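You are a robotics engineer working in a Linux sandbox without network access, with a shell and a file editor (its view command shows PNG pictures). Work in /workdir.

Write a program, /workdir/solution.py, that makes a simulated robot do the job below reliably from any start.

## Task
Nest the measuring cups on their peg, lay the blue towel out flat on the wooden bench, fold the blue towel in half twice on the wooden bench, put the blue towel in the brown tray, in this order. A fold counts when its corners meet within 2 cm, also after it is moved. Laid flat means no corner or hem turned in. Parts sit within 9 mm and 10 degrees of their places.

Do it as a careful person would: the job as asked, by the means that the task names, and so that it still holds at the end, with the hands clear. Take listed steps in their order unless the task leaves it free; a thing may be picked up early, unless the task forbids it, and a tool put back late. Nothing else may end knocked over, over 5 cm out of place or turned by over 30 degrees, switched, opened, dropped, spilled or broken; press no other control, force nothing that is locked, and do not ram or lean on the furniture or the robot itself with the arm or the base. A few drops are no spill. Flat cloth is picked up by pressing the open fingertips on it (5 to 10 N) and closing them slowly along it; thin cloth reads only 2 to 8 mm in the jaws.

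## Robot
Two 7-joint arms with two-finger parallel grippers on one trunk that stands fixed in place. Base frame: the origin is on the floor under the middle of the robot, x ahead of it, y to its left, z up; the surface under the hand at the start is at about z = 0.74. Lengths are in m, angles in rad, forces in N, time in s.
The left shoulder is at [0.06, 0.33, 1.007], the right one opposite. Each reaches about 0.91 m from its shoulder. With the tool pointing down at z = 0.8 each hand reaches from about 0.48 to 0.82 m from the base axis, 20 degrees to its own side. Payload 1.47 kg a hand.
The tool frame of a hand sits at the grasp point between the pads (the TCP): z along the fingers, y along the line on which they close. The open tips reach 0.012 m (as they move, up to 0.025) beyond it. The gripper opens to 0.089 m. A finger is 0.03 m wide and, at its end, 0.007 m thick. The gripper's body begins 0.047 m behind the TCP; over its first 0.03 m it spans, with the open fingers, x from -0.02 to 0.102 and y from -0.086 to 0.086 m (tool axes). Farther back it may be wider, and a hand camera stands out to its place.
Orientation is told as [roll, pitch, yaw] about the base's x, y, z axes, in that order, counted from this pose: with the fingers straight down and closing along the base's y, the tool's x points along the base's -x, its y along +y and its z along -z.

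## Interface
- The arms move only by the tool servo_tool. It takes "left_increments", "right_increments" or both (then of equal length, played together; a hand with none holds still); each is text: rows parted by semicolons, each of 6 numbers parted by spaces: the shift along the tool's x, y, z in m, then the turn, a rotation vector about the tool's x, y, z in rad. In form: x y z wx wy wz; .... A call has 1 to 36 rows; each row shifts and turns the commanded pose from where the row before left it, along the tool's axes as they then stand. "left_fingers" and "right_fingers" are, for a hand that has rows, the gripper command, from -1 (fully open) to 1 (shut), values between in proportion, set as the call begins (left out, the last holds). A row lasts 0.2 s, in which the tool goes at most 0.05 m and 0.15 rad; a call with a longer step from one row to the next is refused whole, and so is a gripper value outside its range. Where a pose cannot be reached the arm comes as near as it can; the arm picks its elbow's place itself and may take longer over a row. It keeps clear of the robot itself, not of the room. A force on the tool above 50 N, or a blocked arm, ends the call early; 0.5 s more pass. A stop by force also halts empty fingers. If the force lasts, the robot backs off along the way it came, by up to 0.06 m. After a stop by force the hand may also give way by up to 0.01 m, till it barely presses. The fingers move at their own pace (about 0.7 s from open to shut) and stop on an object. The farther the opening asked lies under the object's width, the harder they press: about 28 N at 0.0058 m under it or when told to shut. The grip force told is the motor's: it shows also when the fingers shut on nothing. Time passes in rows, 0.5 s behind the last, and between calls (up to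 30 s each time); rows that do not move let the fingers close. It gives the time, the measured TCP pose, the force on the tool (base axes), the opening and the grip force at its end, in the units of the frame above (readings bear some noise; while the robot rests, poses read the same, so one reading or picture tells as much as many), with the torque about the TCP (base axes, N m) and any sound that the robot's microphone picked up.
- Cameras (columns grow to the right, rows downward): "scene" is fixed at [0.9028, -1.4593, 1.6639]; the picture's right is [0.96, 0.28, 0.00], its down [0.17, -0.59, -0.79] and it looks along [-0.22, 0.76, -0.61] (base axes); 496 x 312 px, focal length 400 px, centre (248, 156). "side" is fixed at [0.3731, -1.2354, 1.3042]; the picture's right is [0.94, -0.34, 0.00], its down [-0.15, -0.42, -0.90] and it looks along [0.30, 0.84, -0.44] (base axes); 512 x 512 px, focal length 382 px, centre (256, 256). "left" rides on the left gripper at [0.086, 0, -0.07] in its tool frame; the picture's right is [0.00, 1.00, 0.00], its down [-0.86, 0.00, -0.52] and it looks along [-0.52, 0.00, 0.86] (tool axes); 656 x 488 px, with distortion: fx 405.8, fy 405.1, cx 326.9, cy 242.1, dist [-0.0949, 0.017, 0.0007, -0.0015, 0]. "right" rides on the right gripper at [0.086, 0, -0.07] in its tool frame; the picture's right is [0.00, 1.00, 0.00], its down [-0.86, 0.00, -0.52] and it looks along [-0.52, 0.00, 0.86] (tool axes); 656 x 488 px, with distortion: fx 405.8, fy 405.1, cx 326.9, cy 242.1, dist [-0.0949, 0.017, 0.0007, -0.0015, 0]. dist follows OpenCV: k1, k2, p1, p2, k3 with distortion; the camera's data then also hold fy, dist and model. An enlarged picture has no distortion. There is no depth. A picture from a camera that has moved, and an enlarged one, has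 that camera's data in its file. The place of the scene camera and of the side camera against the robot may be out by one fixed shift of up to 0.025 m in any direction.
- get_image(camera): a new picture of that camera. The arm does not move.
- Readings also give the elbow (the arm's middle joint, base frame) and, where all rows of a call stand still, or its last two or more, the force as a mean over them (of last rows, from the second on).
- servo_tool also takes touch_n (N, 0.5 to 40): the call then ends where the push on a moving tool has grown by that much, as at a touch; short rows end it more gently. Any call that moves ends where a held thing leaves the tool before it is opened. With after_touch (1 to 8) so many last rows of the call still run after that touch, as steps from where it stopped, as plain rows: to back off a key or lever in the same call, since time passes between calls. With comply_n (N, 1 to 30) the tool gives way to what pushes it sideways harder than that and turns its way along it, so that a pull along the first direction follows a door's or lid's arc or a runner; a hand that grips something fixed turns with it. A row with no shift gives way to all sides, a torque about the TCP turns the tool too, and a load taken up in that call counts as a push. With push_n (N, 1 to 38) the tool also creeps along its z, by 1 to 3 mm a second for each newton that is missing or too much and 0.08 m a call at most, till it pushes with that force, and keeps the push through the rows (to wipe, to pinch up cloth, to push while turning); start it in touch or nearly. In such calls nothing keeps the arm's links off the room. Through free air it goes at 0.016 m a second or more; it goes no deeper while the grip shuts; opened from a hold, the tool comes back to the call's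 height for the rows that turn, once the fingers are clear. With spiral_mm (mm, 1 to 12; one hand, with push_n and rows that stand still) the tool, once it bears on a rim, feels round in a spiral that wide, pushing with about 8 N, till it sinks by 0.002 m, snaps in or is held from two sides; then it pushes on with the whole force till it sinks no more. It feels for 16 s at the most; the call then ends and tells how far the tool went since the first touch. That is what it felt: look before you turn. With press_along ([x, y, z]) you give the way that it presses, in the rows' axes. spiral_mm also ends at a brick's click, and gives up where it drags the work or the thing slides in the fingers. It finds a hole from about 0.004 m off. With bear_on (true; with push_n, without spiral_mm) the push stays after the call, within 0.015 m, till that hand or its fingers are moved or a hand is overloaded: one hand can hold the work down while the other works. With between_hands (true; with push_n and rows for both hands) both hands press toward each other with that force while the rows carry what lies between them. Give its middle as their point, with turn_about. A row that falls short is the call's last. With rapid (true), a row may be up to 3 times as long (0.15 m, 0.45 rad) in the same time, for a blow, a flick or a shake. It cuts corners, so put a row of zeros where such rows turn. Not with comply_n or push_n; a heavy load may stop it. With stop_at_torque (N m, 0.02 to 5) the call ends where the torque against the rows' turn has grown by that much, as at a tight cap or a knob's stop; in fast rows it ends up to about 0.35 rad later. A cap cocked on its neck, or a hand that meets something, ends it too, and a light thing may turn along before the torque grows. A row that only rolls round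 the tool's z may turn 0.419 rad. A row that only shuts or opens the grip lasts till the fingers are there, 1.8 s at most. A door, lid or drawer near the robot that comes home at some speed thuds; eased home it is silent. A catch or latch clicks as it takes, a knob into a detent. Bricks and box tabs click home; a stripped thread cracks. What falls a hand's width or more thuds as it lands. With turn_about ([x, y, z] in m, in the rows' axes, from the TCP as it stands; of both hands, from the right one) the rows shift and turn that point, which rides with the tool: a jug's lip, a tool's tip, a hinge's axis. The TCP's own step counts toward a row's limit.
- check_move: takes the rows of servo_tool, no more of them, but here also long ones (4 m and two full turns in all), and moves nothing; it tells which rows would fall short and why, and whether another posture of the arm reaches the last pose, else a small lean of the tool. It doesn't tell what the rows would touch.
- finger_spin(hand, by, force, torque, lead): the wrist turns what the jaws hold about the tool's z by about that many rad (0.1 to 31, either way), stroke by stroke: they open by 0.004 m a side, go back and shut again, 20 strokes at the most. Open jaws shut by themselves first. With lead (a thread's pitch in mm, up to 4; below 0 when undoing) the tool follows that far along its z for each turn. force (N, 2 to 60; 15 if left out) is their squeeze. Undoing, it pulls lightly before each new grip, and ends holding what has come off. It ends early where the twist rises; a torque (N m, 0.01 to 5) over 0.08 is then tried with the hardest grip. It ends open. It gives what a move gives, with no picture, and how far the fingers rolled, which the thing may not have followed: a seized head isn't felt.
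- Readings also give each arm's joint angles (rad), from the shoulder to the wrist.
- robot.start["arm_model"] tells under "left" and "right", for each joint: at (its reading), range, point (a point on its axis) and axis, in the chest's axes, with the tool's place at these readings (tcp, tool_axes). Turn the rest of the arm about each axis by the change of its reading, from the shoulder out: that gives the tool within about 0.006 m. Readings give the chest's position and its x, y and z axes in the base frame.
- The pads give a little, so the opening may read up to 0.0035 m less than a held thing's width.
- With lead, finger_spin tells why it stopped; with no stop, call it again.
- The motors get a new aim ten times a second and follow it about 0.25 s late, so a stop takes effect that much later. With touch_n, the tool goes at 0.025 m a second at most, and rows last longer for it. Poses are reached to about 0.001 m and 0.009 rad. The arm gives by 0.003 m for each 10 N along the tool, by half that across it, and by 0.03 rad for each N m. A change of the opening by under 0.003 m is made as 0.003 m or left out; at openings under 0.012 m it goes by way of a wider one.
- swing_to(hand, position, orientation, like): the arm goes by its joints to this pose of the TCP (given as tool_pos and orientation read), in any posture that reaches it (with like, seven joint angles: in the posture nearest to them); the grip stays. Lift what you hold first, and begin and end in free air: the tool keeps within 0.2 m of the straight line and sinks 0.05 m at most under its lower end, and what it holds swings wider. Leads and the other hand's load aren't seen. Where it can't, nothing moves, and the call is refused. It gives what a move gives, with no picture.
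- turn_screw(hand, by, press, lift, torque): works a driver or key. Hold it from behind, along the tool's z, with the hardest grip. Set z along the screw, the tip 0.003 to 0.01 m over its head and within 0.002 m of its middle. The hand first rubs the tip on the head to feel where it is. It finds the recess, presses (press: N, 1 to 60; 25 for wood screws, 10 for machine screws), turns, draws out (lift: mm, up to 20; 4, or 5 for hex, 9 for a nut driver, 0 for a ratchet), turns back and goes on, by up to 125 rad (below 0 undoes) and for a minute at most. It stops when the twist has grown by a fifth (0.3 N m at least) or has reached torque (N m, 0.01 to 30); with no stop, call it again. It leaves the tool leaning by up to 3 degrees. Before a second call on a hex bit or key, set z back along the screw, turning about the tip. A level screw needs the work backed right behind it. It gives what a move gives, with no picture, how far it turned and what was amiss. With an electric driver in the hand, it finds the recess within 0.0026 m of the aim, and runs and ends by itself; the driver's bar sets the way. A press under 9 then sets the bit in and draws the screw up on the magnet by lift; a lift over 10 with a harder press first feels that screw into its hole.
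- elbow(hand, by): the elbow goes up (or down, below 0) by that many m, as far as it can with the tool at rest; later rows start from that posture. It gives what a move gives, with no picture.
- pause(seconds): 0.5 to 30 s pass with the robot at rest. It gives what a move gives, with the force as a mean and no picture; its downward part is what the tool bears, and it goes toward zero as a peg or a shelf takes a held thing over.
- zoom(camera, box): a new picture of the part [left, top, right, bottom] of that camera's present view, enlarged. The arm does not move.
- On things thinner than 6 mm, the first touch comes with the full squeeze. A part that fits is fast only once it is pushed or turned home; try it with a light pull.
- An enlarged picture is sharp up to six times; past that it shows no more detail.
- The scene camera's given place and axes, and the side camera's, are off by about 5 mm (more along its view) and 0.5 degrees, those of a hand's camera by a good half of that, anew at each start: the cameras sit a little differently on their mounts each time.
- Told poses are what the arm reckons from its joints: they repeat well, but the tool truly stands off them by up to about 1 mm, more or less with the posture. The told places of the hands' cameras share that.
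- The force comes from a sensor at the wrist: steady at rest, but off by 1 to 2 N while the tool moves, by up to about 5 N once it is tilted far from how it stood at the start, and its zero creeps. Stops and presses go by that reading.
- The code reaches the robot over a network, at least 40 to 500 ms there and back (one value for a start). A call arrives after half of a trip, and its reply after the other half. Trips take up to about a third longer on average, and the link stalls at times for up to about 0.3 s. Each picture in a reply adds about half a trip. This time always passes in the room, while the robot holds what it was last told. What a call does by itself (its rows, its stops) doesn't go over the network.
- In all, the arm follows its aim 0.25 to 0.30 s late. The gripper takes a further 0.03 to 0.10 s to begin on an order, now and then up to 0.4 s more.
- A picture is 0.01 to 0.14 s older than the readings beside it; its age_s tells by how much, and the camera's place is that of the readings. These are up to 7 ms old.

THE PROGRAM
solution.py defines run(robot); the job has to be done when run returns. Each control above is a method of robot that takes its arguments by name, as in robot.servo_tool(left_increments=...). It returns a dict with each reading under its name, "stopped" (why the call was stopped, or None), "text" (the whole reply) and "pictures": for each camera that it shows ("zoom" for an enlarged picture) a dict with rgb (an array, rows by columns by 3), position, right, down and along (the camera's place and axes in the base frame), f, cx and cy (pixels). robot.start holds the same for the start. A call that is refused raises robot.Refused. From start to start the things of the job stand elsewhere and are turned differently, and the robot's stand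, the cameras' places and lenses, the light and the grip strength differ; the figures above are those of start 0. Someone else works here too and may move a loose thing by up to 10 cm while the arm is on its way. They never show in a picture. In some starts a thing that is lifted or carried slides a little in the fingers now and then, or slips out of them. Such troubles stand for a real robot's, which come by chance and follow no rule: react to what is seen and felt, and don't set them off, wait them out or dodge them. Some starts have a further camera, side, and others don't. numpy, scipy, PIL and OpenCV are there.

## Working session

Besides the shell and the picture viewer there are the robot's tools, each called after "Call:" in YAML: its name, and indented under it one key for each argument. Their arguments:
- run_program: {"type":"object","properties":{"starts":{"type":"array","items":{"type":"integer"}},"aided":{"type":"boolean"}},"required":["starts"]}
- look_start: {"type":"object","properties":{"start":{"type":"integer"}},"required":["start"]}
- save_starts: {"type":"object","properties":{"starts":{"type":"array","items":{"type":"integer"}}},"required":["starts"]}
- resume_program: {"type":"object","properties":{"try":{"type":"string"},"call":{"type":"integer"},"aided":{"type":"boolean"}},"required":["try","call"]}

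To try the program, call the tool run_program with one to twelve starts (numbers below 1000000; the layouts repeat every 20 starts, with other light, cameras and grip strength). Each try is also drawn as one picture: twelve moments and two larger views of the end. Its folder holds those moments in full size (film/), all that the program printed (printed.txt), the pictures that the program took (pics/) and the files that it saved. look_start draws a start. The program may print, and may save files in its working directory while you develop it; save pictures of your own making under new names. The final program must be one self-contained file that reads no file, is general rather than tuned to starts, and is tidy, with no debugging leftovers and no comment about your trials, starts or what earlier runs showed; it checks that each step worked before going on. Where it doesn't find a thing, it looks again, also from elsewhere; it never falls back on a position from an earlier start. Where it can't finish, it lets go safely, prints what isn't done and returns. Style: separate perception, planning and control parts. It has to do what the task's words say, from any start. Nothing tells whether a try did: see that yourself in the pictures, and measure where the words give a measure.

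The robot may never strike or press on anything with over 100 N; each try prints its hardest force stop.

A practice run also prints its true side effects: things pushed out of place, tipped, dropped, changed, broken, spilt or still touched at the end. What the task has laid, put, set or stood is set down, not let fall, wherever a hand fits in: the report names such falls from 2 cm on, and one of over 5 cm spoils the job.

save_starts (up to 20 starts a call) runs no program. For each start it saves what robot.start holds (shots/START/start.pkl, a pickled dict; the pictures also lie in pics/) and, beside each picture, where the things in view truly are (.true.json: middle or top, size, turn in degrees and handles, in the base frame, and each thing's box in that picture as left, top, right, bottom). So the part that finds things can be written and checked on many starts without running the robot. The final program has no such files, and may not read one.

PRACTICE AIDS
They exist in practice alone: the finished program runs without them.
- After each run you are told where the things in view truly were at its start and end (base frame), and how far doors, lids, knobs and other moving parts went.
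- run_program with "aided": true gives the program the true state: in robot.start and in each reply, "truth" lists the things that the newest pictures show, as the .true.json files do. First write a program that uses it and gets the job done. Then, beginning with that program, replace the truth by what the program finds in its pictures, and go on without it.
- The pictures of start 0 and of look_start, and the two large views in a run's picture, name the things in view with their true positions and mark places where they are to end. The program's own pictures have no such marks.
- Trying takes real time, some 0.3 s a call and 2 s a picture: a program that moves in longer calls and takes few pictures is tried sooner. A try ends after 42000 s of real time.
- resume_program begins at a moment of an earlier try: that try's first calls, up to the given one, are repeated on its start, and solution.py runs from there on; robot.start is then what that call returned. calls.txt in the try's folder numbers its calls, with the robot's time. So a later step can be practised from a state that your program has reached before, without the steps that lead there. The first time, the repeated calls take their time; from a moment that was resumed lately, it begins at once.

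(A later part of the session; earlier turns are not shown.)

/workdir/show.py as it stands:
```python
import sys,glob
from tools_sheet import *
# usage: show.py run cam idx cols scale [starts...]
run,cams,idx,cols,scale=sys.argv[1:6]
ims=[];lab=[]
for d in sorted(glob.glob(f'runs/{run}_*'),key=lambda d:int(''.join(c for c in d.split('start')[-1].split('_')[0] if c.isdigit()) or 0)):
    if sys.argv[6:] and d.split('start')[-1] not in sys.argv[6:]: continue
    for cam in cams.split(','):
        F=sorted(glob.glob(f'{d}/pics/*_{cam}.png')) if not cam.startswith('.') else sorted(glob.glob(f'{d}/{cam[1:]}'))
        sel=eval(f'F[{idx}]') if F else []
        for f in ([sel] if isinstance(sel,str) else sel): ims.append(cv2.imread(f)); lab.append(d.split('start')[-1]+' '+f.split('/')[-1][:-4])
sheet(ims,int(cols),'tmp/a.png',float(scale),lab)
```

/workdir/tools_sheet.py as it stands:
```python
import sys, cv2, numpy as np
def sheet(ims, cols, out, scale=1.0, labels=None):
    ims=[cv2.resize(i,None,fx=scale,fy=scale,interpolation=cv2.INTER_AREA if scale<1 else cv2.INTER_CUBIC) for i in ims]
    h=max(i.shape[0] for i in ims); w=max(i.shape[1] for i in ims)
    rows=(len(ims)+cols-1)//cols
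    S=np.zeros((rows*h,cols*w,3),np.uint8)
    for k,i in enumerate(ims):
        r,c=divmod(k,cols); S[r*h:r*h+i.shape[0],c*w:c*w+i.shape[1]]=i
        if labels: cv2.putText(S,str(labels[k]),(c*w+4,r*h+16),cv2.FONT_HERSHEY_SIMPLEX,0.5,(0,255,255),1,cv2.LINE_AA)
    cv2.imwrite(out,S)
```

```bash
cd /workdir; cut -c1-235 runs/010_start1/log.txt | grep -v get_image | head -60; echo; grep -v '^#' runs/010_start0/log.txt | cut -c1-220 | tail -42
```

```text
#3 t=4.0 w=2 servo[12]  l [0.526 0.223 1.165] [0.   0.   1.52] F[-0.5  0.  -0.1] op0.0889/0 q[ 1.3  0.2 -1.2  1.4  0.1  1.7 -1.5] | r [ 0.525 -0.223  1.165] [-0.    0.   -1.52] F[ 0.   0.  -0.1] op0.0889/0 q[ 0.5  0.1 -0.3  1.4  0.   1
#6 t=7.7 w=2 servo[12]  l [0.477 0.321 1.173] [0.   0.38 3.12] F[0.1 0.3 0.3] op0.0889/0 q[ 0.9 -0.6 -0.6  2.  -0.5  1.3  0.4] | r [ 0.478 -0.322  1.172] [-0.    0.37 -3.12] F[ 0.1 -0.5 -0.4] op0.0889/0 q[ 0.3 -0.5 -0.2  2.  -0.1  1.2 
#9 t=11.6 w=2 servo[12]  l [0.53  0.417 1.165] [-0.   -0.   -1.56] F[-0.1  0.4 -0.2] op0.0889/0 q[ 0.6  0.1 -0.9  1.4  0.1  1.7  1.3] | r [ 0.53  -0.417  1.165] [0.   0.01 1.56] F[-0.1  0.1 -0.1] op0.0889/0 q[ 0.1  0.1 -0.3  1.4  0.   
found ('teal', 'share 1.00 at [402.477 242.89  793.523] tilt 1.7 yaw 177.9 | err [ 0.9 -1.   0.9] yaw 0.9 truetilt 0')
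found ('yellow', 'share 0.94 at [359.949 440.624 786.657] tilt 11.8 yaw -127.5 | err [-0.4 -0.2 -1.5] yaw -1.5 truetilt 13')
found ('pink', 'share 1.00 at [537.349 213.217 793.239] tilt 1.5 yaw 107.3 | err [ 0.1 -1.4  1.2] yaw 0.3 truetilt 0')
found ('orange', 'share 1.00 at [719.11  260.096 779.757] tilt 1.6 yaw 52.4 | err [-0.4 -2.6 -0.2] yaw 0.4 truetilt 0')
found ('white', 'share 0.98 at [578.184 378.017 794.555] tilt 4.1 yaw 125.2 | err [-0.8 -4.5  1.2] yaw 0.2 truetilt 0')
tray (array([ 0.454, -0.42 ]), np.float64(-13.223655452469618)) {'name': 'linen tray', 'top': [0.459, -0.418, 0.746], 'size': [0.213, 0.278], 'yaw': -103.0}
board (array([0.474, 0.299]), np.float64(-2.9104151401147913))
#12 t=17.7 w=3 servo[12]  r [ 0.359 -0.4    1.08 ] [-0.   -0.   -3.14] F[0.2 0.  0. ] op0.0889/0 q[ 0.2 -0.6 -0.3  2.2 -0.2  1.5 -0. ]  
#13 t=19.6 w=1 servo[6] left_fin=-1.0 l [0.347 0.425 0.953] [ 0.    0.   -2.23] F[-0.2  0.5 -0.1] op0.0889/0 q[ 0.6 -0.8 -0.8  2.6 -0.6  1.3  1.1]  
  locate yellow share 0.93 at [359.312 441.179 789.959] tilt 14.7 yaw -127.0 | err [ 1.1 -0.8  1.4] yaw -1.0 truetilt 13
  grasp (array([0.066, 0.   , 0.018]), array([-1.,  0.,  0.]), array([-0.392, -0.388,  0.004,  2.905,  0.402,  0.703,  0.233]), array([ 0.311, -0.333,  0.   ,  2.885, -0.047,  0.574,  0.314]))
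#15 t=21.5 w=1 servo[3] left_fin=0.05 l [0.316 0.406 0.902] [ 0.2  -0.16 -2.21] F[0.2 0.5 0.5] op0.0422/0 q[ 0.5 -1.  -0.9  2.8 -0.5  1.2  1. ]  
#16 t=22.5 w=1 servo[1]  l [0.316 0.404 0.862] [ 0.2  -0.17 -2.22] F[ 0.3 -0.1  0.9] op0.0422/0 q[ 0.5 -0.9 -1.1  2.8 -0.6  1.   1. ]  
  pregrasp yellow share 0.94 at [359.449 440.428 788.084] tilt 12.7 yaw -127.3 | err [-0.2 -0.9 -0.2] yaw -1.3 truetilt 13
#18 t=25.5 w=1 servo[5] touch_n=4 l [0.321 0.394 0.819] [ 0.13 -0.18 -2.22] F[-0.1  0.3  0.5] op0.0422/0 q[ 0.7 -0.7 -1.2  2.8 -0.6  0.8  1. ]  
#19 t=27.4 w=2 servo[1] left_fin=0.71 l [0.321 0.394 0.819] [ 0.13 -0.18 -2.22] F[-0.1  0.1  0.5] op0.0201/19 q[ 0.7 -0.7 -1.2  2.8 -0.6  0.8  1. ]  
#20 t=29.4 w=2 servo[6]  l [0.321 0.393 0.908] [ 0.13 -0.18 -2.22] F[-0.1  0.5 -0.7] op0.0201/19 q[ 0.6 -0.9 -0.9  2.7 -0.5  1.2  1.1]  
  held yellow 0.97 change [-0.554  0.225  1.406  0.647 -2.085 -3.465] share 0.97 at [359.541 440.28  877.634] tilt 12.8 yaw -126.9 | err [ 0.1 -1.2 -0.5] yaw -0.9 truetilt 13
#22 t=32.9 w=3 servo[12]  l [0.395 0.124 0.929] [-0.02  0.02  3.1 ] F[ 0.2  0.2 -0.5] op0.0201/19 q[ 1.4 -0.3 -0.8  2.4 -0.3  1.   0.8]  
  held yellow 1.0 change [ 0.021  0.368  0.136 -3.874  0.191 -0.094] share 1.00 at [460.943 120.88  911.457] tilt 1.6 yaw 178.0 | err [ 0.1 -1.8 -0.2] yaw -0.0 truetilt 2
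  aim share 1.00 at [402.384 242.329 791.423] tilt 0.1 yaw 177.1 | err [ 0.6 -1.4 -0.6] yaw 0.1 truetilt 0
#24 t=35.6 w=2 servo[8]  l [0.338 0.247 0.858] [-0.    0.    3.08] F[ 0.2  0.3 -0.7] op0.0201/19 q[ 1.1 -0.7 -0.8  2.8 -0.6  0.9  0.7]  
  held yellow 0.99 change [-0.118 -0.128 -0.283  3.444 -0.14   1.04 ] share 0.99 at [402.993 243.115 838.801] tilt 0.2 yaw 176.8 | err [-0.2 -1.2 -0.3] yaw -0.2 truetilt 0
#26 t=38.5 w=2 servo[8] touch_n=2.5 l [0.338 0.246 0.82 ] [0.   0.   3.09] F[ 0.3  0.2 -0.4] op0.0201/18 q[ 1.1 -0.5 -1.   2.8 -0.7  0.7  0.7]  
#27 t=39.7 w=1 servo[1] left_fin=0.28 l [0.338 0.246 0.82 ] [0.   0.   3.09] F[ 0.1  0.2 -0.1] op0.0323/0 q[ 1.1 -0.5 -1.   2.8 -0.7  0.7  0.7]  
#28 t=40.9 w=1 servo[2]  l [0.337 0.246 0.866] [0.   0.01 3.09] F[-0.1  0.5 -0.2] op0.0323/0 q[ 1.1 -0.7 -0.8  2.8 -0.6  0.9  0.7]  
#29 t=42.8 w=1 servo[3] left_fin=-1.0 l [0.383 0.243 0.953] [-0.   -0.01  3.1 ] F[ 0.3  0.2 -0.1] op0.0889/0 q[ 1.2 -0.7 -0.8  2.5 -0.5  1.2  0.6]  
  check share 0.85 at [402.048 243.04  791.928] tilt 0.2 yaw 177.3 | err [ 0.2 -0.8  0. ] yaw 0.3 truetilt 0 
        share 0.81 at [401.8   241.571 797.045] tilt 0.2 yaw 176.9 | err [-0.4 -0.8 -0.1] yaw -0.1 truetilt 0 
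        local [ 0.199  1.48   5.116 -2.169  7.233 -7.918] True
#31 t=45.7 w=1 servo[9] left_fin=-1.0 l [0.532 0.232 0.955] [ 0.   -0.    1.87] F[-0.3  0.1  0.3] op0.0889/0 q[ 2.  -0.5 -1.6  2.  -0.6  1.2 -0.7]  
  locate pink share 0.89 at [536.989 212.566 791.932] tilt 0.8 yaw 107.2 | err [-0.9 -2.   0.3] yaw 0.2 truetilt 0
  grasp (array([0.059, 0.   , 0.018]), array([-1.,  0.,  0.]), array([ 0.137,  0.232, -0.002,  2.246, -0.01 ,  0.676, -1.128]), array([ 0.29 , -0.309, -0.   ,  2.842,  0.002,  0.611,  0.23 ]))
#33 t=47.7 w=1 servo[3] left_fin=0.05 l [0.519 0.268 0.895] [ 0.01 -0.01  1.88] F[ 0.  -0.2 -0.2] op0.0422/0 q[ 1.9 -0.5 -1.6  2.1 -0.6  1.1 -0.7]  
#34 t=48.7 w=1 servo[1]  l [0.521 0.268 0.856] [ 0.01 -0.01  1.87] F[ 0.   0.2 -0.2] op0.0422/0 q[ 2.  -0.6 -1.8  2.2 -0.7  1.  -0.6]  
  pregrasp pink share 1.00 at [536.853 213.608 792.048] tilt 0.3 yaw 107.2 | err [-0.8 -1.3 -0.1] yaw 0.2 truetilt 0
#36 t=51.7 w=1 servo[5] touch_n=4 l [0.52  0.271 0.81 ] [0.   0.   1.88] F[0.1 0.2 0.1] op0.0422/0 q[ 2.1 -0.6 -1.9  2.2 -0.8  0.9 -0.6]  
#37 t=53.4 w=2 servo[1] left_fin=0.71 l [0.519 0.271 0.81 ] [0.   0.   1.88] F[0.  0.2 0.2] op0.0201/19 q[ 2.1 -0.6 -1.9  2.2 -0.8  0.9 -0.6]  
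#38 t=55.2 w=2 servo[5]  l [0.52  0.271 0.888] [0.   0.   1.88] F[ 0.1  0.1 -0.5] op0.0201/18 q[ 1.9 -0.6 -1.7  2.2 -0.6  1.  -0.7]  
  held pink 0.97 change [ 1.012  0.82   0.511  2.352  4.34  -1.659] share 0.97 at [537.545 213.332 870.23 ] tilt 0.5 yaw 107.5 | err [-1.2 -1.6 -0. ] yaw -0.5 truetilt 0
#40 t=58.1 w=3 servo[9]  l [0.372 0.128 0.903] [ 0.   -0.    3.08] F[ 0.1  0.2 -0.6] op0.0201/19 q[ 1.5 -0.4 -0.9  2.5 -0.4  0.9  0.8]  
  held pink 0.94 change [-0.908  0.009 -0.181 -2.299 -4.43   0.439] share 0.94 at [430.852 123.06  883.979] tilt 0.4 yaw 176.7 | err [-0.9 -1.1  0.1] yaw -0.3 truetilt 1
  aim share 0.87 at [402.091 242.77  791.344] tilt 0.1 yaw 177.3 | err [ 0.3 -1.  -0.6] yaw 0.3 truetilt 0
#42 t=60.9 w=2 servo[8]  l [0.343 0.246 0.862] [-0.   -0.    3.08] F[ 0.   0.1 -0.5] op0.0201/19 q[ 1.2 -0.7 -0.9  2.8 -0.6  1.   0.7]  
  held pink 0.94 change [-0.199  0.327  0.052  5.04   0.688  1.114] share 0.94 at [401.683 241.194 843.398] tilt 0.4 yaw 176.4 | err [-1.  -0.6 -0.6] yaw 0.4 truetilt 0
#44 t=63.7 w=3 servo[8] touch_n=2.5 l [0.344 0.246 0.824] [0.   0.   3.08] F[ 0.2  0.1 -0.5] op0.0201/19 q[ 1.2 -0.6 -1.   2.8 -0.7  0.8  0.7]  
#45 t=64.9 w=1 servo[1] left_fin=0.28 l [0.344 0.246 0.825] [0.   0.   3.09] F[0.3 0.  0.1] op0.0319/0 q[ 1.2 -0.6 -1.   2.8 -0.7  0.8  0.7]  
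#46 t=66.1 w=1 servo[2]  l [0.344 0.246 0.865] [0.01 0.   3.09] F[-0.1  0.4 -0.1] op0.0319/0 q[ 1.2 -0.7 -0.9  2.8 -0.7  1.   0.7]  
#47 t=67.5 w=1 servo[3] left_fin=-1.0 l [0.382 0.244 0.953] [0.   0.   3.09] F[0.3 0.4 0.1] op0.0889/0 q[ 1.2 -0.7 -0.8  2.5 -0.5  1.2  0.7]  
  check share 0.84 at [402.179 242.909 791.633] tilt 0.2 yaw 177.3 | err [ 0.4 -0.9 -0.3] yaw 0.3 truetilt 0 
        share 0.96 at [401.091 241.203 801.456] tilt 0.3 yaw 176.6 | err [-0.4 -1.9 -0.7] yaw -0.4 truetilt 0 
        local [  1.034   1.754   9.821  -0.644   7.913 -11.736] True
#49 t=71.3 w=2 servo[9] left_fin=-1.0 l [0.738 0.287 0.94 ] [ 0.   -0.   -2.22] F[ 0.2  0.2 -0.3] op0.0889/0 q[ 2.8 -1.  -2.3  0.9 -0.7  1.5  1.2]  
  locate orange share 0.87 at [719.464 259.947 779.276] tilt 0.0 yaw 52.3 | err [-0.5 -2.5 -0.7] yaw 0.3 truetilt 0
  grasp (array([0.062, 0.   , 0.018]), array([-1.,  0.,  0.]), array([ 0.029,  1.024,  0.   ,  0.97 ,  0.   ,  1.147, -2.2  ]), array([ 0.293, -0.333, -0.   ,  2.849,  0.001,  0.628,  0.232]))
#51 t=77.4 w=3 servo[24] left_fin=0.05 l [0.758 0.308 0.883] [0.   0.   0.91] F[ 0.3 -0.2 -0.2] op0.0422/0 q[ 2.8 -1.2 -2.   0.7 -1.   1.6 -1.9]  
#52 t=79.1 w=1 servo[1]  l [0.758 0.31  0.843] [0.   0.   0.91] F[0.1 0.3 0.1] op0.0422/0 q[ 2.8 -1.2 -2.1  0.9 -1.   1.5 -1.9]  

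  locate pink share 0.97 at [584.416 160.43  792.355] tilt 0.8 yaw 89.5 | err [-0.5  0.4  0.7] yaw 0.5 truetilt 0
  grasp (array([0.067, 0.   , 0.018]), array([-1.,  0.,  0.]), array([ 0.2  ,  0.425, -0.003,  1.953, -0.012,  0.774, -1.373]), array([ 0.43 , -0.056,  0.   ,  2.59 ,  0.   ,  0.609,  0.418]))
  pregrasp pink share 1.00 at [584.035 160.514 791.961] tilt 0.2 yaw 89.5 | err [-0.7  0.2 -0.1] yaw 0.5 truetilt 0
  held pink 0.96 change [ 0.589 -0.2   -1.314  6.628  0.101 -5.104] share 0.96 at [583.556 160.047 871.548] tilt 0.1 yaw 89.7 | err [-0.3 -0.3  0.5] yaw -0.3 truetilt 0
  held pink 0.94 change [-0.319 -0.196 -0.423 -0.789 -0.918 -0.255] share 0.94 at [523.562 294.168 883.901] tilt 0.2 yaw 179.1 | err [-0.2 -0.3 -0. ] yaw 0.1 truetilt 0
  aim share 0.60 at [464.47  175.437 792.702] tilt 0.0 yaw 179.6 | err [0.7 0.6 0.7] yaw 0.6 truetilt 0
  held pink 0.97 change [-0.448  0.32   0.971  2.605 -0.29   1.723] share 0.97 at [465.366 175.064 844.232] tilt 0.1 yaw 179.5 | err [-0.3  0.3  0.2] yaw 0.5 truetilt 0
  check share 0.81 at [464.011 175.103 792.641] tilt 0.2 yaw 179.7 | err [0.2 0.2 0.7] yaw 0.7 truetilt 0 
        share 0.97 at [462.335 174.072 803.158] tilt 2.4 yaw 179.6 | err [ 0.5  0.5 -0.2] yaw -0.4 truetilt 0 
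        local [  1.7     1.031  10.513 -10.091  43.729  -1.373] True
  locate orange share 1.00 at [676.819  95.128 786.416] tilt 19.7 yaw -88.5 | err [-1.9  1.7 -0.3] yaw 0.5 truetilt 19
  grasp (array([0.057, 0.   , 0.019]), array([-0.98 ,  0.   , -0.199]), array([ 0.482,  1.187, -0.025,  0.69 , -0.064,  1.392,  2.102]), array([0.371, 0.075, 0.014, 2.379, 0.093, 0.88 , 0.306]))
  locate orange share 1.00 at [677.123  94.43  787.893] tilt 21.2 yaw -88.4 | err [-2.2  1.5  0.7] yaw 0.6 truetilt 19
  grasp (array([0.062, 0.   , 0.019]), array([-0.921,  0.   , -0.389]), array([0.412, 1.088, 0.024, 0.883, 0.066, 1.239, 2.037]), array([0.33 , 0.201, 0.023, 2.212, 0.14 , 1.114, 0.254]))
  pregrasp orange share 1.00 at [676.5    93.457 787.197] tilt 19.8 yaw -88.4 | err [-0.5  0.3  0.2] yaw 0.6 truetilt 19
  held orange 1.0 change [ 0.649  0.252  0.546 -1.101 -6.404  1.983] share 1.00 at [675.611  94.036 874.776] tilt 19.6 yaw -88.7 | err [ 0.4 -0.2 -0.2] yaw 0.3 truetilt 19
  held orange 0.98 change [-0.239 -0.591  0.685  6.602 -2.525 -4.054] share 0.98 at [583.037 294.972 889.116] tilt 0.3 yaw 179.3 | err [0.  0.5 0. ] yaw 0.3 truetilt 0
  aim share 0.48 at [464.458 176.534 791.685] tilt 0.1 yaw 179.9 | err [ 0.6  1.6 -0.3] yaw 0.9 truetilt 0
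  held orange 1.0 change [-0.383  0.792 -0.122 -1.227 -0.227  0.576] share 1.00 at [584.547 294.337 887.924] tilt 0.4 yaw 179.6 | err [-0.6 -0.3  0.2] yaw 0.6 truetilt 1
  aim share 0.48 at [464.054 175.53  791.772] tilt 0.1 yaw 179.6 | err [ 0.2  0.7 -0.2] yaw 0.6 truetilt 0
  held orange 1.0 change [ 0.257 -0.259  0.076  0.634 -0.221 -0.479] share 1.00 at [583.526 293.922 889.107] tilt 0.3 yaw 179.0 | err [-0.5 -0.3  0. ] yaw -0.0 truetilt 0
  aim share 0.48 at [464.322 175.628 791.792] tilt 0.1 yaw 179.6 | err [ 0.5  0.8 -0.2] yaw 0.6 truetilt 0
  held orange 1.0 change [-0.225  0.157 -0.256 -0.823  1.468  0.944] share 1.00 at [584.408 294.939 888.355] tilt 0.5 yaw 179.5 | err [0.2 0.3 0.6] yaw 0.5 truetilt 1
  aim share 0.48 at [464.221 175.75  792.268] tilt 0.1 yaw 179.6 | err [0.4 0.9 0.3] yaw 0.6 truetilt 0
  locate orange share 0.26 at [562.006 289.001 871.75 ] tilt 45.3 yaw 174.9 | err [65.3  8.9 79.5] yaw 0.9 truetilt 0
  locate orange share 0.93 at [499.9   292.65  791.565] tilt 2.9 yaw 174.0 | err [-0.9  0.4 -0.2] yaw 0.0 truetilt 0
  grasp (array([0.072, 0.   , 0.018]), array([-1.,  0.,  0.]), array([ 0.11 , -0.033, -0.009,  2.598, -0.094,  0.583,  0.076]), array([ 0.436, -0.082,  0.   ,  2.603,  0.001,  0.623,  0.422]))
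  pregrasp orange share 1.00 at [500.244 293.418 792.752] tilt 0.9 yaw 174.4 | err [-0.5  0.2  0.6] yaw 0.4 truetilt 0
  held orange 0.97 change [ 0.334  0.682  0.778  7.923 -5.393  8.128] share 0.97 at [500.922 293.318 870.521] tilt 1.4 yaw 174.0 | err [0.1 0.6 0.5] yaw 0.0 truetilt 0
  held orange 0.98 change [ -0.262  -0.304  -0.038 -26.496  -6.637  -7.97 ] share 0.98 at [553.954 294.232 918.281] tilt 1.7 yaw 179.5 | err [-0.3  0.   0.6] yaw 0.5 truetilt 1
  aim share 0.63 at [463.855 175.4   791.286] tilt 0.0 yaw 179.6 | err [ 0.1  0.6 -0.7] yaw 0.6 truetilt 0
  held orange 0.98 change [ 0.398 -0.467  0.074 13.093  8.076  1.071] share 0.98 at [463.786 174.391 846.817] tilt 0.8 yaw 179.0 | err [-0.1  0.2 -0.4] yaw 0.0 truetilt 0
  check share 0.77 at [463.954 175.251 792.037] tilt 0.2 yaw 179.5 | err [0.1 0.5 0.1] yaw 0.5 truetilt 0 
        share 0.94 at [463.878 175.403 814.901] tilt 4.8 yaw 178.9 | err [ 1.3 -0.8  5.4] yaw -0.1 truetilt 0 
        local [  0.152  -0.179  22.864  45.93   73.919 -10.734] False
  locate orange share 0.75 at [462.751 175.009 805.621] tilt 1.3 yaw 178.7 | err [-1.3  0.3 -1.3] yaw -0.3 truetilt 0
  grasp (array([0.072, 0.   , 0.018]), array([-1.,  0.,  0.]), array([ 0.445, -0.084, -0.003,  2.6  , -0.031,  0.638,  0.444]), array([ 0.435, -0.081,  0.   ,  2.608, -0.   ,  0.614,  0.421]))
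  pregrasp orange share 0.96 at [463.308 173.341 816.596] tilt 5.5 yaw 178.2 | err [ 1.3 -1.7  6.3] yaw -0.8 truetilt 0
  locate orange share 0.79 at [461.636 175.116 807.309] tilt 2.6 yaw 178.8 | err [-1.7  0.5 -0.9] yaw -0.2 truetilt 0
  grasp (array([0.072, 0.   , 0.018]), array([-1.,  0.,  0.]), array([ 0.458, -0.102, -0.005,  2.632, -0.075,  0.595,  0.495]), array([ 0.435, -0.081,  0.   ,  2.608, -0.   ,  0.614,  0.421]))
  pregrasp orange share 0.73 at [462.483 173.853 818.212] tilt 6.4 yaw 178.2 | err [ 0.9 -0.9  7.3] yaw -0.8 truetilt 0
RESULT False ['yellow', 'pink']
```

```bash
cd /workdir; cut -c1-250 runs/010_start10/log.txt | grep -v get_image | tail -42 | head -26; rm -f tmp/a.png; python3 show.py 010 left 5:17 4 0.6 1
```

```text
found ('yellow', 'share 0.90 at [265.352 350.946 794.754] tilt 8.3 yaw 111.2 | err [-1.1 -0.4  3.6] yaw 0.2 truetilt 0')
found ('pink', 'share 0.92 at [488.803 209.2   794.158] tilt 7.9 yaw 90.3 | err [1.4 0.8 2.1] yaw -1.7 truetilt 0')
found ('orange', 'share 0.99 at [641.098 193.08  787.878] tilt 16.4 yaw 63.2 | err [ 0.6 -0.1  0.5] yaw 3.2 truetilt 21')
found ('white', 'share 0.91 at [441.035 373.766 796.797] tilt 4.2 yaw 84.9 | err [ 0.2 -1.9  2.4] yaw -0.1 truetilt 0')
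tray (array([ 0.422, -0.453]), np.float64(9.694656352763333)) {'name': 'linen tray', 'top': [0.425, -0.451, 0.746], 'size': [0.213, 0.278], 'yaw': -79.0}
board (array([0.439, 0.278]), np.float64(1.6732472209317992))
#12 t=20.1 w=3 servo[12]  r [ 0.36  -0.4    1.079] [ 0.    0.   -3.14] F[-0.3  0.   0. ] op0.0887/0 q[ 0.4 -0.7 -0.5  2.2 -0.3  1.5  0.1]  
#13 t=25.2 w=3 servo[21] left_fin=-1.0 l [0.259 0.369 0.957] [-0.01  0.    1.94] F[0.1 0.4 0.1] op0.0887/0 q[ 0.3 -1.1 -0.4  2.8 -0.4  1.4 -1. ]  
  locate yellow share 0.98 at [263.629 349.55  791.742] tilt 2.9 yaw 110.9 | err [-0.7 -0.7  0.8] yaw -0.1 truetilt 0
  grasp (array([0.093, 0.   , 0.019]), array([ 0.921, -0.   , -0.389]), array([-0.842, -0.531,  0.005,  3.005,  0.397,  0.909,  0.821]), array([ 0.785,  0.204, -0.045,  2.266, -0.286,  1.083, -0.447]))
#15 t=31.9 w=3 servo[24] left_fin=0.05 l [0.226 0.452 0.896] [-0.05 -0.36 -1.18] F[ 1.2  0.1 -0.2] op0.0425/0 q[-0.7 -0.7 -0.3  2.9  0.1  1.2  1.1]  
#16 t=33.1 w=1 servo[1]  l [0.227 0.451 0.856] [-0.04 -0.37 -1.19] F[ 1.2 -0.4  0.2] op0.0425/0 q[-0.6 -0.7 -0.3  2.9  0.1  1.1  1. ]  
  pregrasp yellow share 0.78 at [263.879 348.255 791.264] tilt 2.0 yaw 110.8 | err [ 1.1 -2.2 -0.8] yaw -0.2 truetilt 0
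#18 t=36.5 w=2 servo[5] touch_n=4 l [0.231 0.434 0.81 ] [ 0.04 -0.4  -1.22] F[1.6 0.1 0.2] op0.0425/0 q[-0.6 -0.6 -0.4  3.1  0.2  0.8  0.9]  
#19 t=38.5 w=2 servo[1] left_fin=0.71 l [0.231 0.435 0.81 ] [ 0.04 -0.4  -1.22] F[ 1.4 -0.3  0.4] op0.0201/17 q[-0.6 -0.6 -0.4  3.1  0.2  0.8  0.9]  
#20 t=41.0 w=2 servo[6]  l [0.231 0.434 0.891] [ 0.04 -0.39 -1.23] F[ 0.9 -0.3  0.3] op0.0133/0 q[-0.6 -0.9 -0.3  2.9  0.2  1.2  1. ] stopped in row 6 (left hand): the held thing left the tool; the commanded pose is now the measured one 
  held yellow 0.0 change [-0.718 -0.874  1.232 -2.907  0.058 21.526] share 0.00 at [263.358 346.769 870.227] tilt 2.7 yaw 109.5 | err [ 63.4 -33.2  97.5] yaw -1.5 truetilt 21
#22 t=47.2 w=5 servo[24] left_fin=-1.0 l [0.257 0.365 1.033] [0.   0.   1.91] F[ 0.1  0.1 -0.1] op0.0887/0 q[ 0.4 -1.1 -0.3  2.6 -0.3  1.6 -1. ]  
  locate yellow share 0.03 at [255.85  356.374 865.608] tilt 5.5 yaw 109.8 | err [ 54.2 -26.7  92. ] yaw -2.2 truetilt 27
#24 t=51.1 w=3 servo[12] left_fin=-1.0 l [0.211 0.342 1.092] [-0.01  0.37 -3.06] F[0.1 0.5 0.3] op0.0887/0 q[-0.1 -1.5  0.   2.6  0.   1.6 -0. ]  
#26 t=53.5 w=2 servo[6] left_fin=-1.0 l [0.174 0.359 1.005] [-0.    0.38 -2.84] F[0.1 0.3 0.2] op0.0887/0 q[-0.2 -1.9  0.   2.9 -0.   1.8  0.1]  
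#27 swing_to REFUSED it found no way there; nothing moved
  locate yellow share 0.76 at [201.253 380.788 780.813] tilt 7.4 yaw 112.8 | err [-2.1 -3.9  6.2] yaw 0.8 truetilt 28
  grasp (array([0.093, 0.   , 0.019]), array([ 0.921, -0.   , -0.389]), array([-1.291, -0.295,  0.011,  2.948,  0.402,  0.956,  0.377]), array([ 0.785,  0.204, -0.045,  2.266, -0.286,  1.083, -0.447]))
#29 t=56.6 w=2 servo[15] left_fin=0.05 l [0.174 0.36  1.005] [-0.    0.38 -2.82] F[0.1 0.1 0.4] op0.0418/0 q[-0.2 -1.9  0.   2.9 -0.   1.8  0.1]  
#30 t=59.2 w=3 swing[]  l [0.156 0.489 0.867] [-0.   -0.53 -1.17] F[ 1.5 -0.4  0. ] op0.0418/0 q[-1.3 -0.5 -0.   2.8  0.3  1.3  0.5]  
```

View /workdir/tmp/a.png

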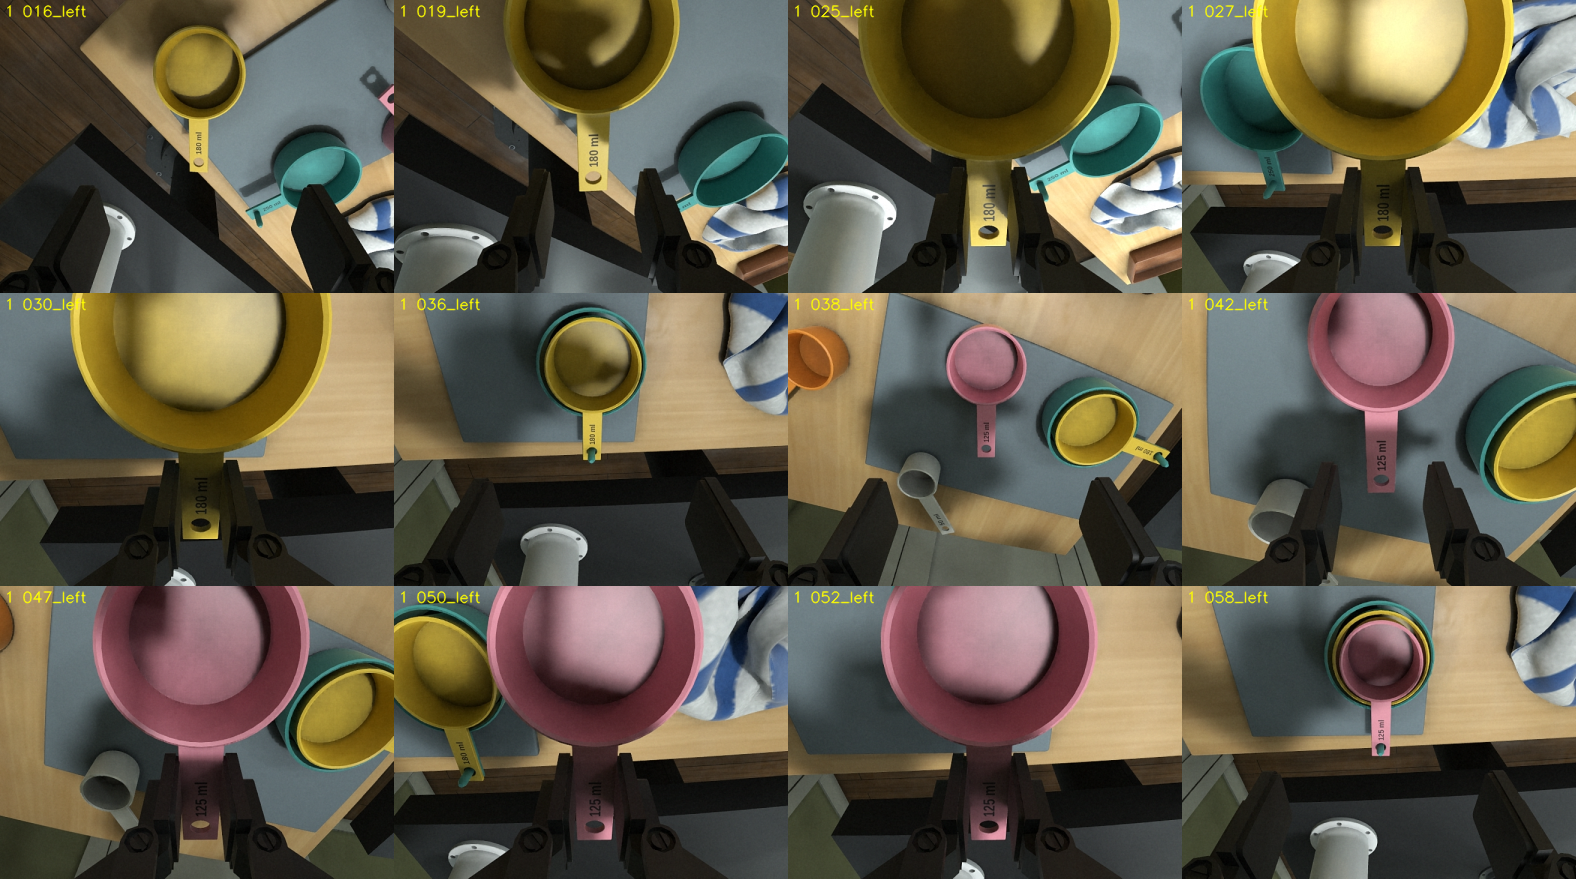

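```bash
cd /workdir; rm -f tmp/a.png; python3 - <<'EOF'
import glob,cv2
from tools_sheet import *
F=sorted(glob.glob('runs/010_start10/pics/*_left.png'))[5:11]+sorted(glob.glob('runs/010_start0/pics/*_left.png'))[-16:-14]+sorted(glob.glob('runs/010_start0/pics/*_left.png'))[-6:-2]
sheet([cv2.imread(f) for f in F],4,'tmp/a.png',0.6,[f[14:] for f in F])
EOF
grep -n -B3 -A3 'share 0.26' runs/010_start0/log.txt | cut -c1-220; cat runs/010_start10/printed.txt | tail -5; ls runs/010_start10/film
```

```text
110-  aim share 0.48 at [464.221 175.75  792.268] tilt 0.1 yaw 179.6 | err [0.4 0.9 0.3] yaw 0.6 truetilt 0
111-#70 t=98.9 w=2 servo[6] left_fin=-1.0 l [0.564 0.297 1.051] [0.   0.   3.13] F[-0.3  0.4  0. ] op0.0888/0 q[-1.1  0.9  1.8  1.6 -0.9  1.7  0.7]  
112-#71 get_image left
113:  locate orange share 0.26 at [562.006 289.001 871.75 ] tilt 45.3 yaw 174.9 | err [65.3  8.9 79.5] yaw 0.9 truetilt 0
114-#72 t=100.3 w=1 servo[3] left_fin=-1.0 l [0.532 0.298 1.093] [-0.    0.38  3.08] F[-1.6  0.1 -0.6] op0.0888/0 q[-1.5  1.   2.2  2.  -1.1  1.5  0.7]  
115-#73 get_image left
116-#74 t=101.8 w=1 servo[3] left_fin=-1.0 l [0.648 0.256 1.093] [-0.    0.36  3.02] F[-0.8 -0.1  0.1] op0.0888/0 q[-1.   0.9  1.8  1.6 -1.1  1.5  0.6]  
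RESULT False []
00_0s.png
01_5s.png
02_13s.png
03_20s.png
04_25s.png
05_32s.png
06_47s.png
07_53s.png
08_59s.png
09_65s.png
10_70s.png
11_71s.png
```

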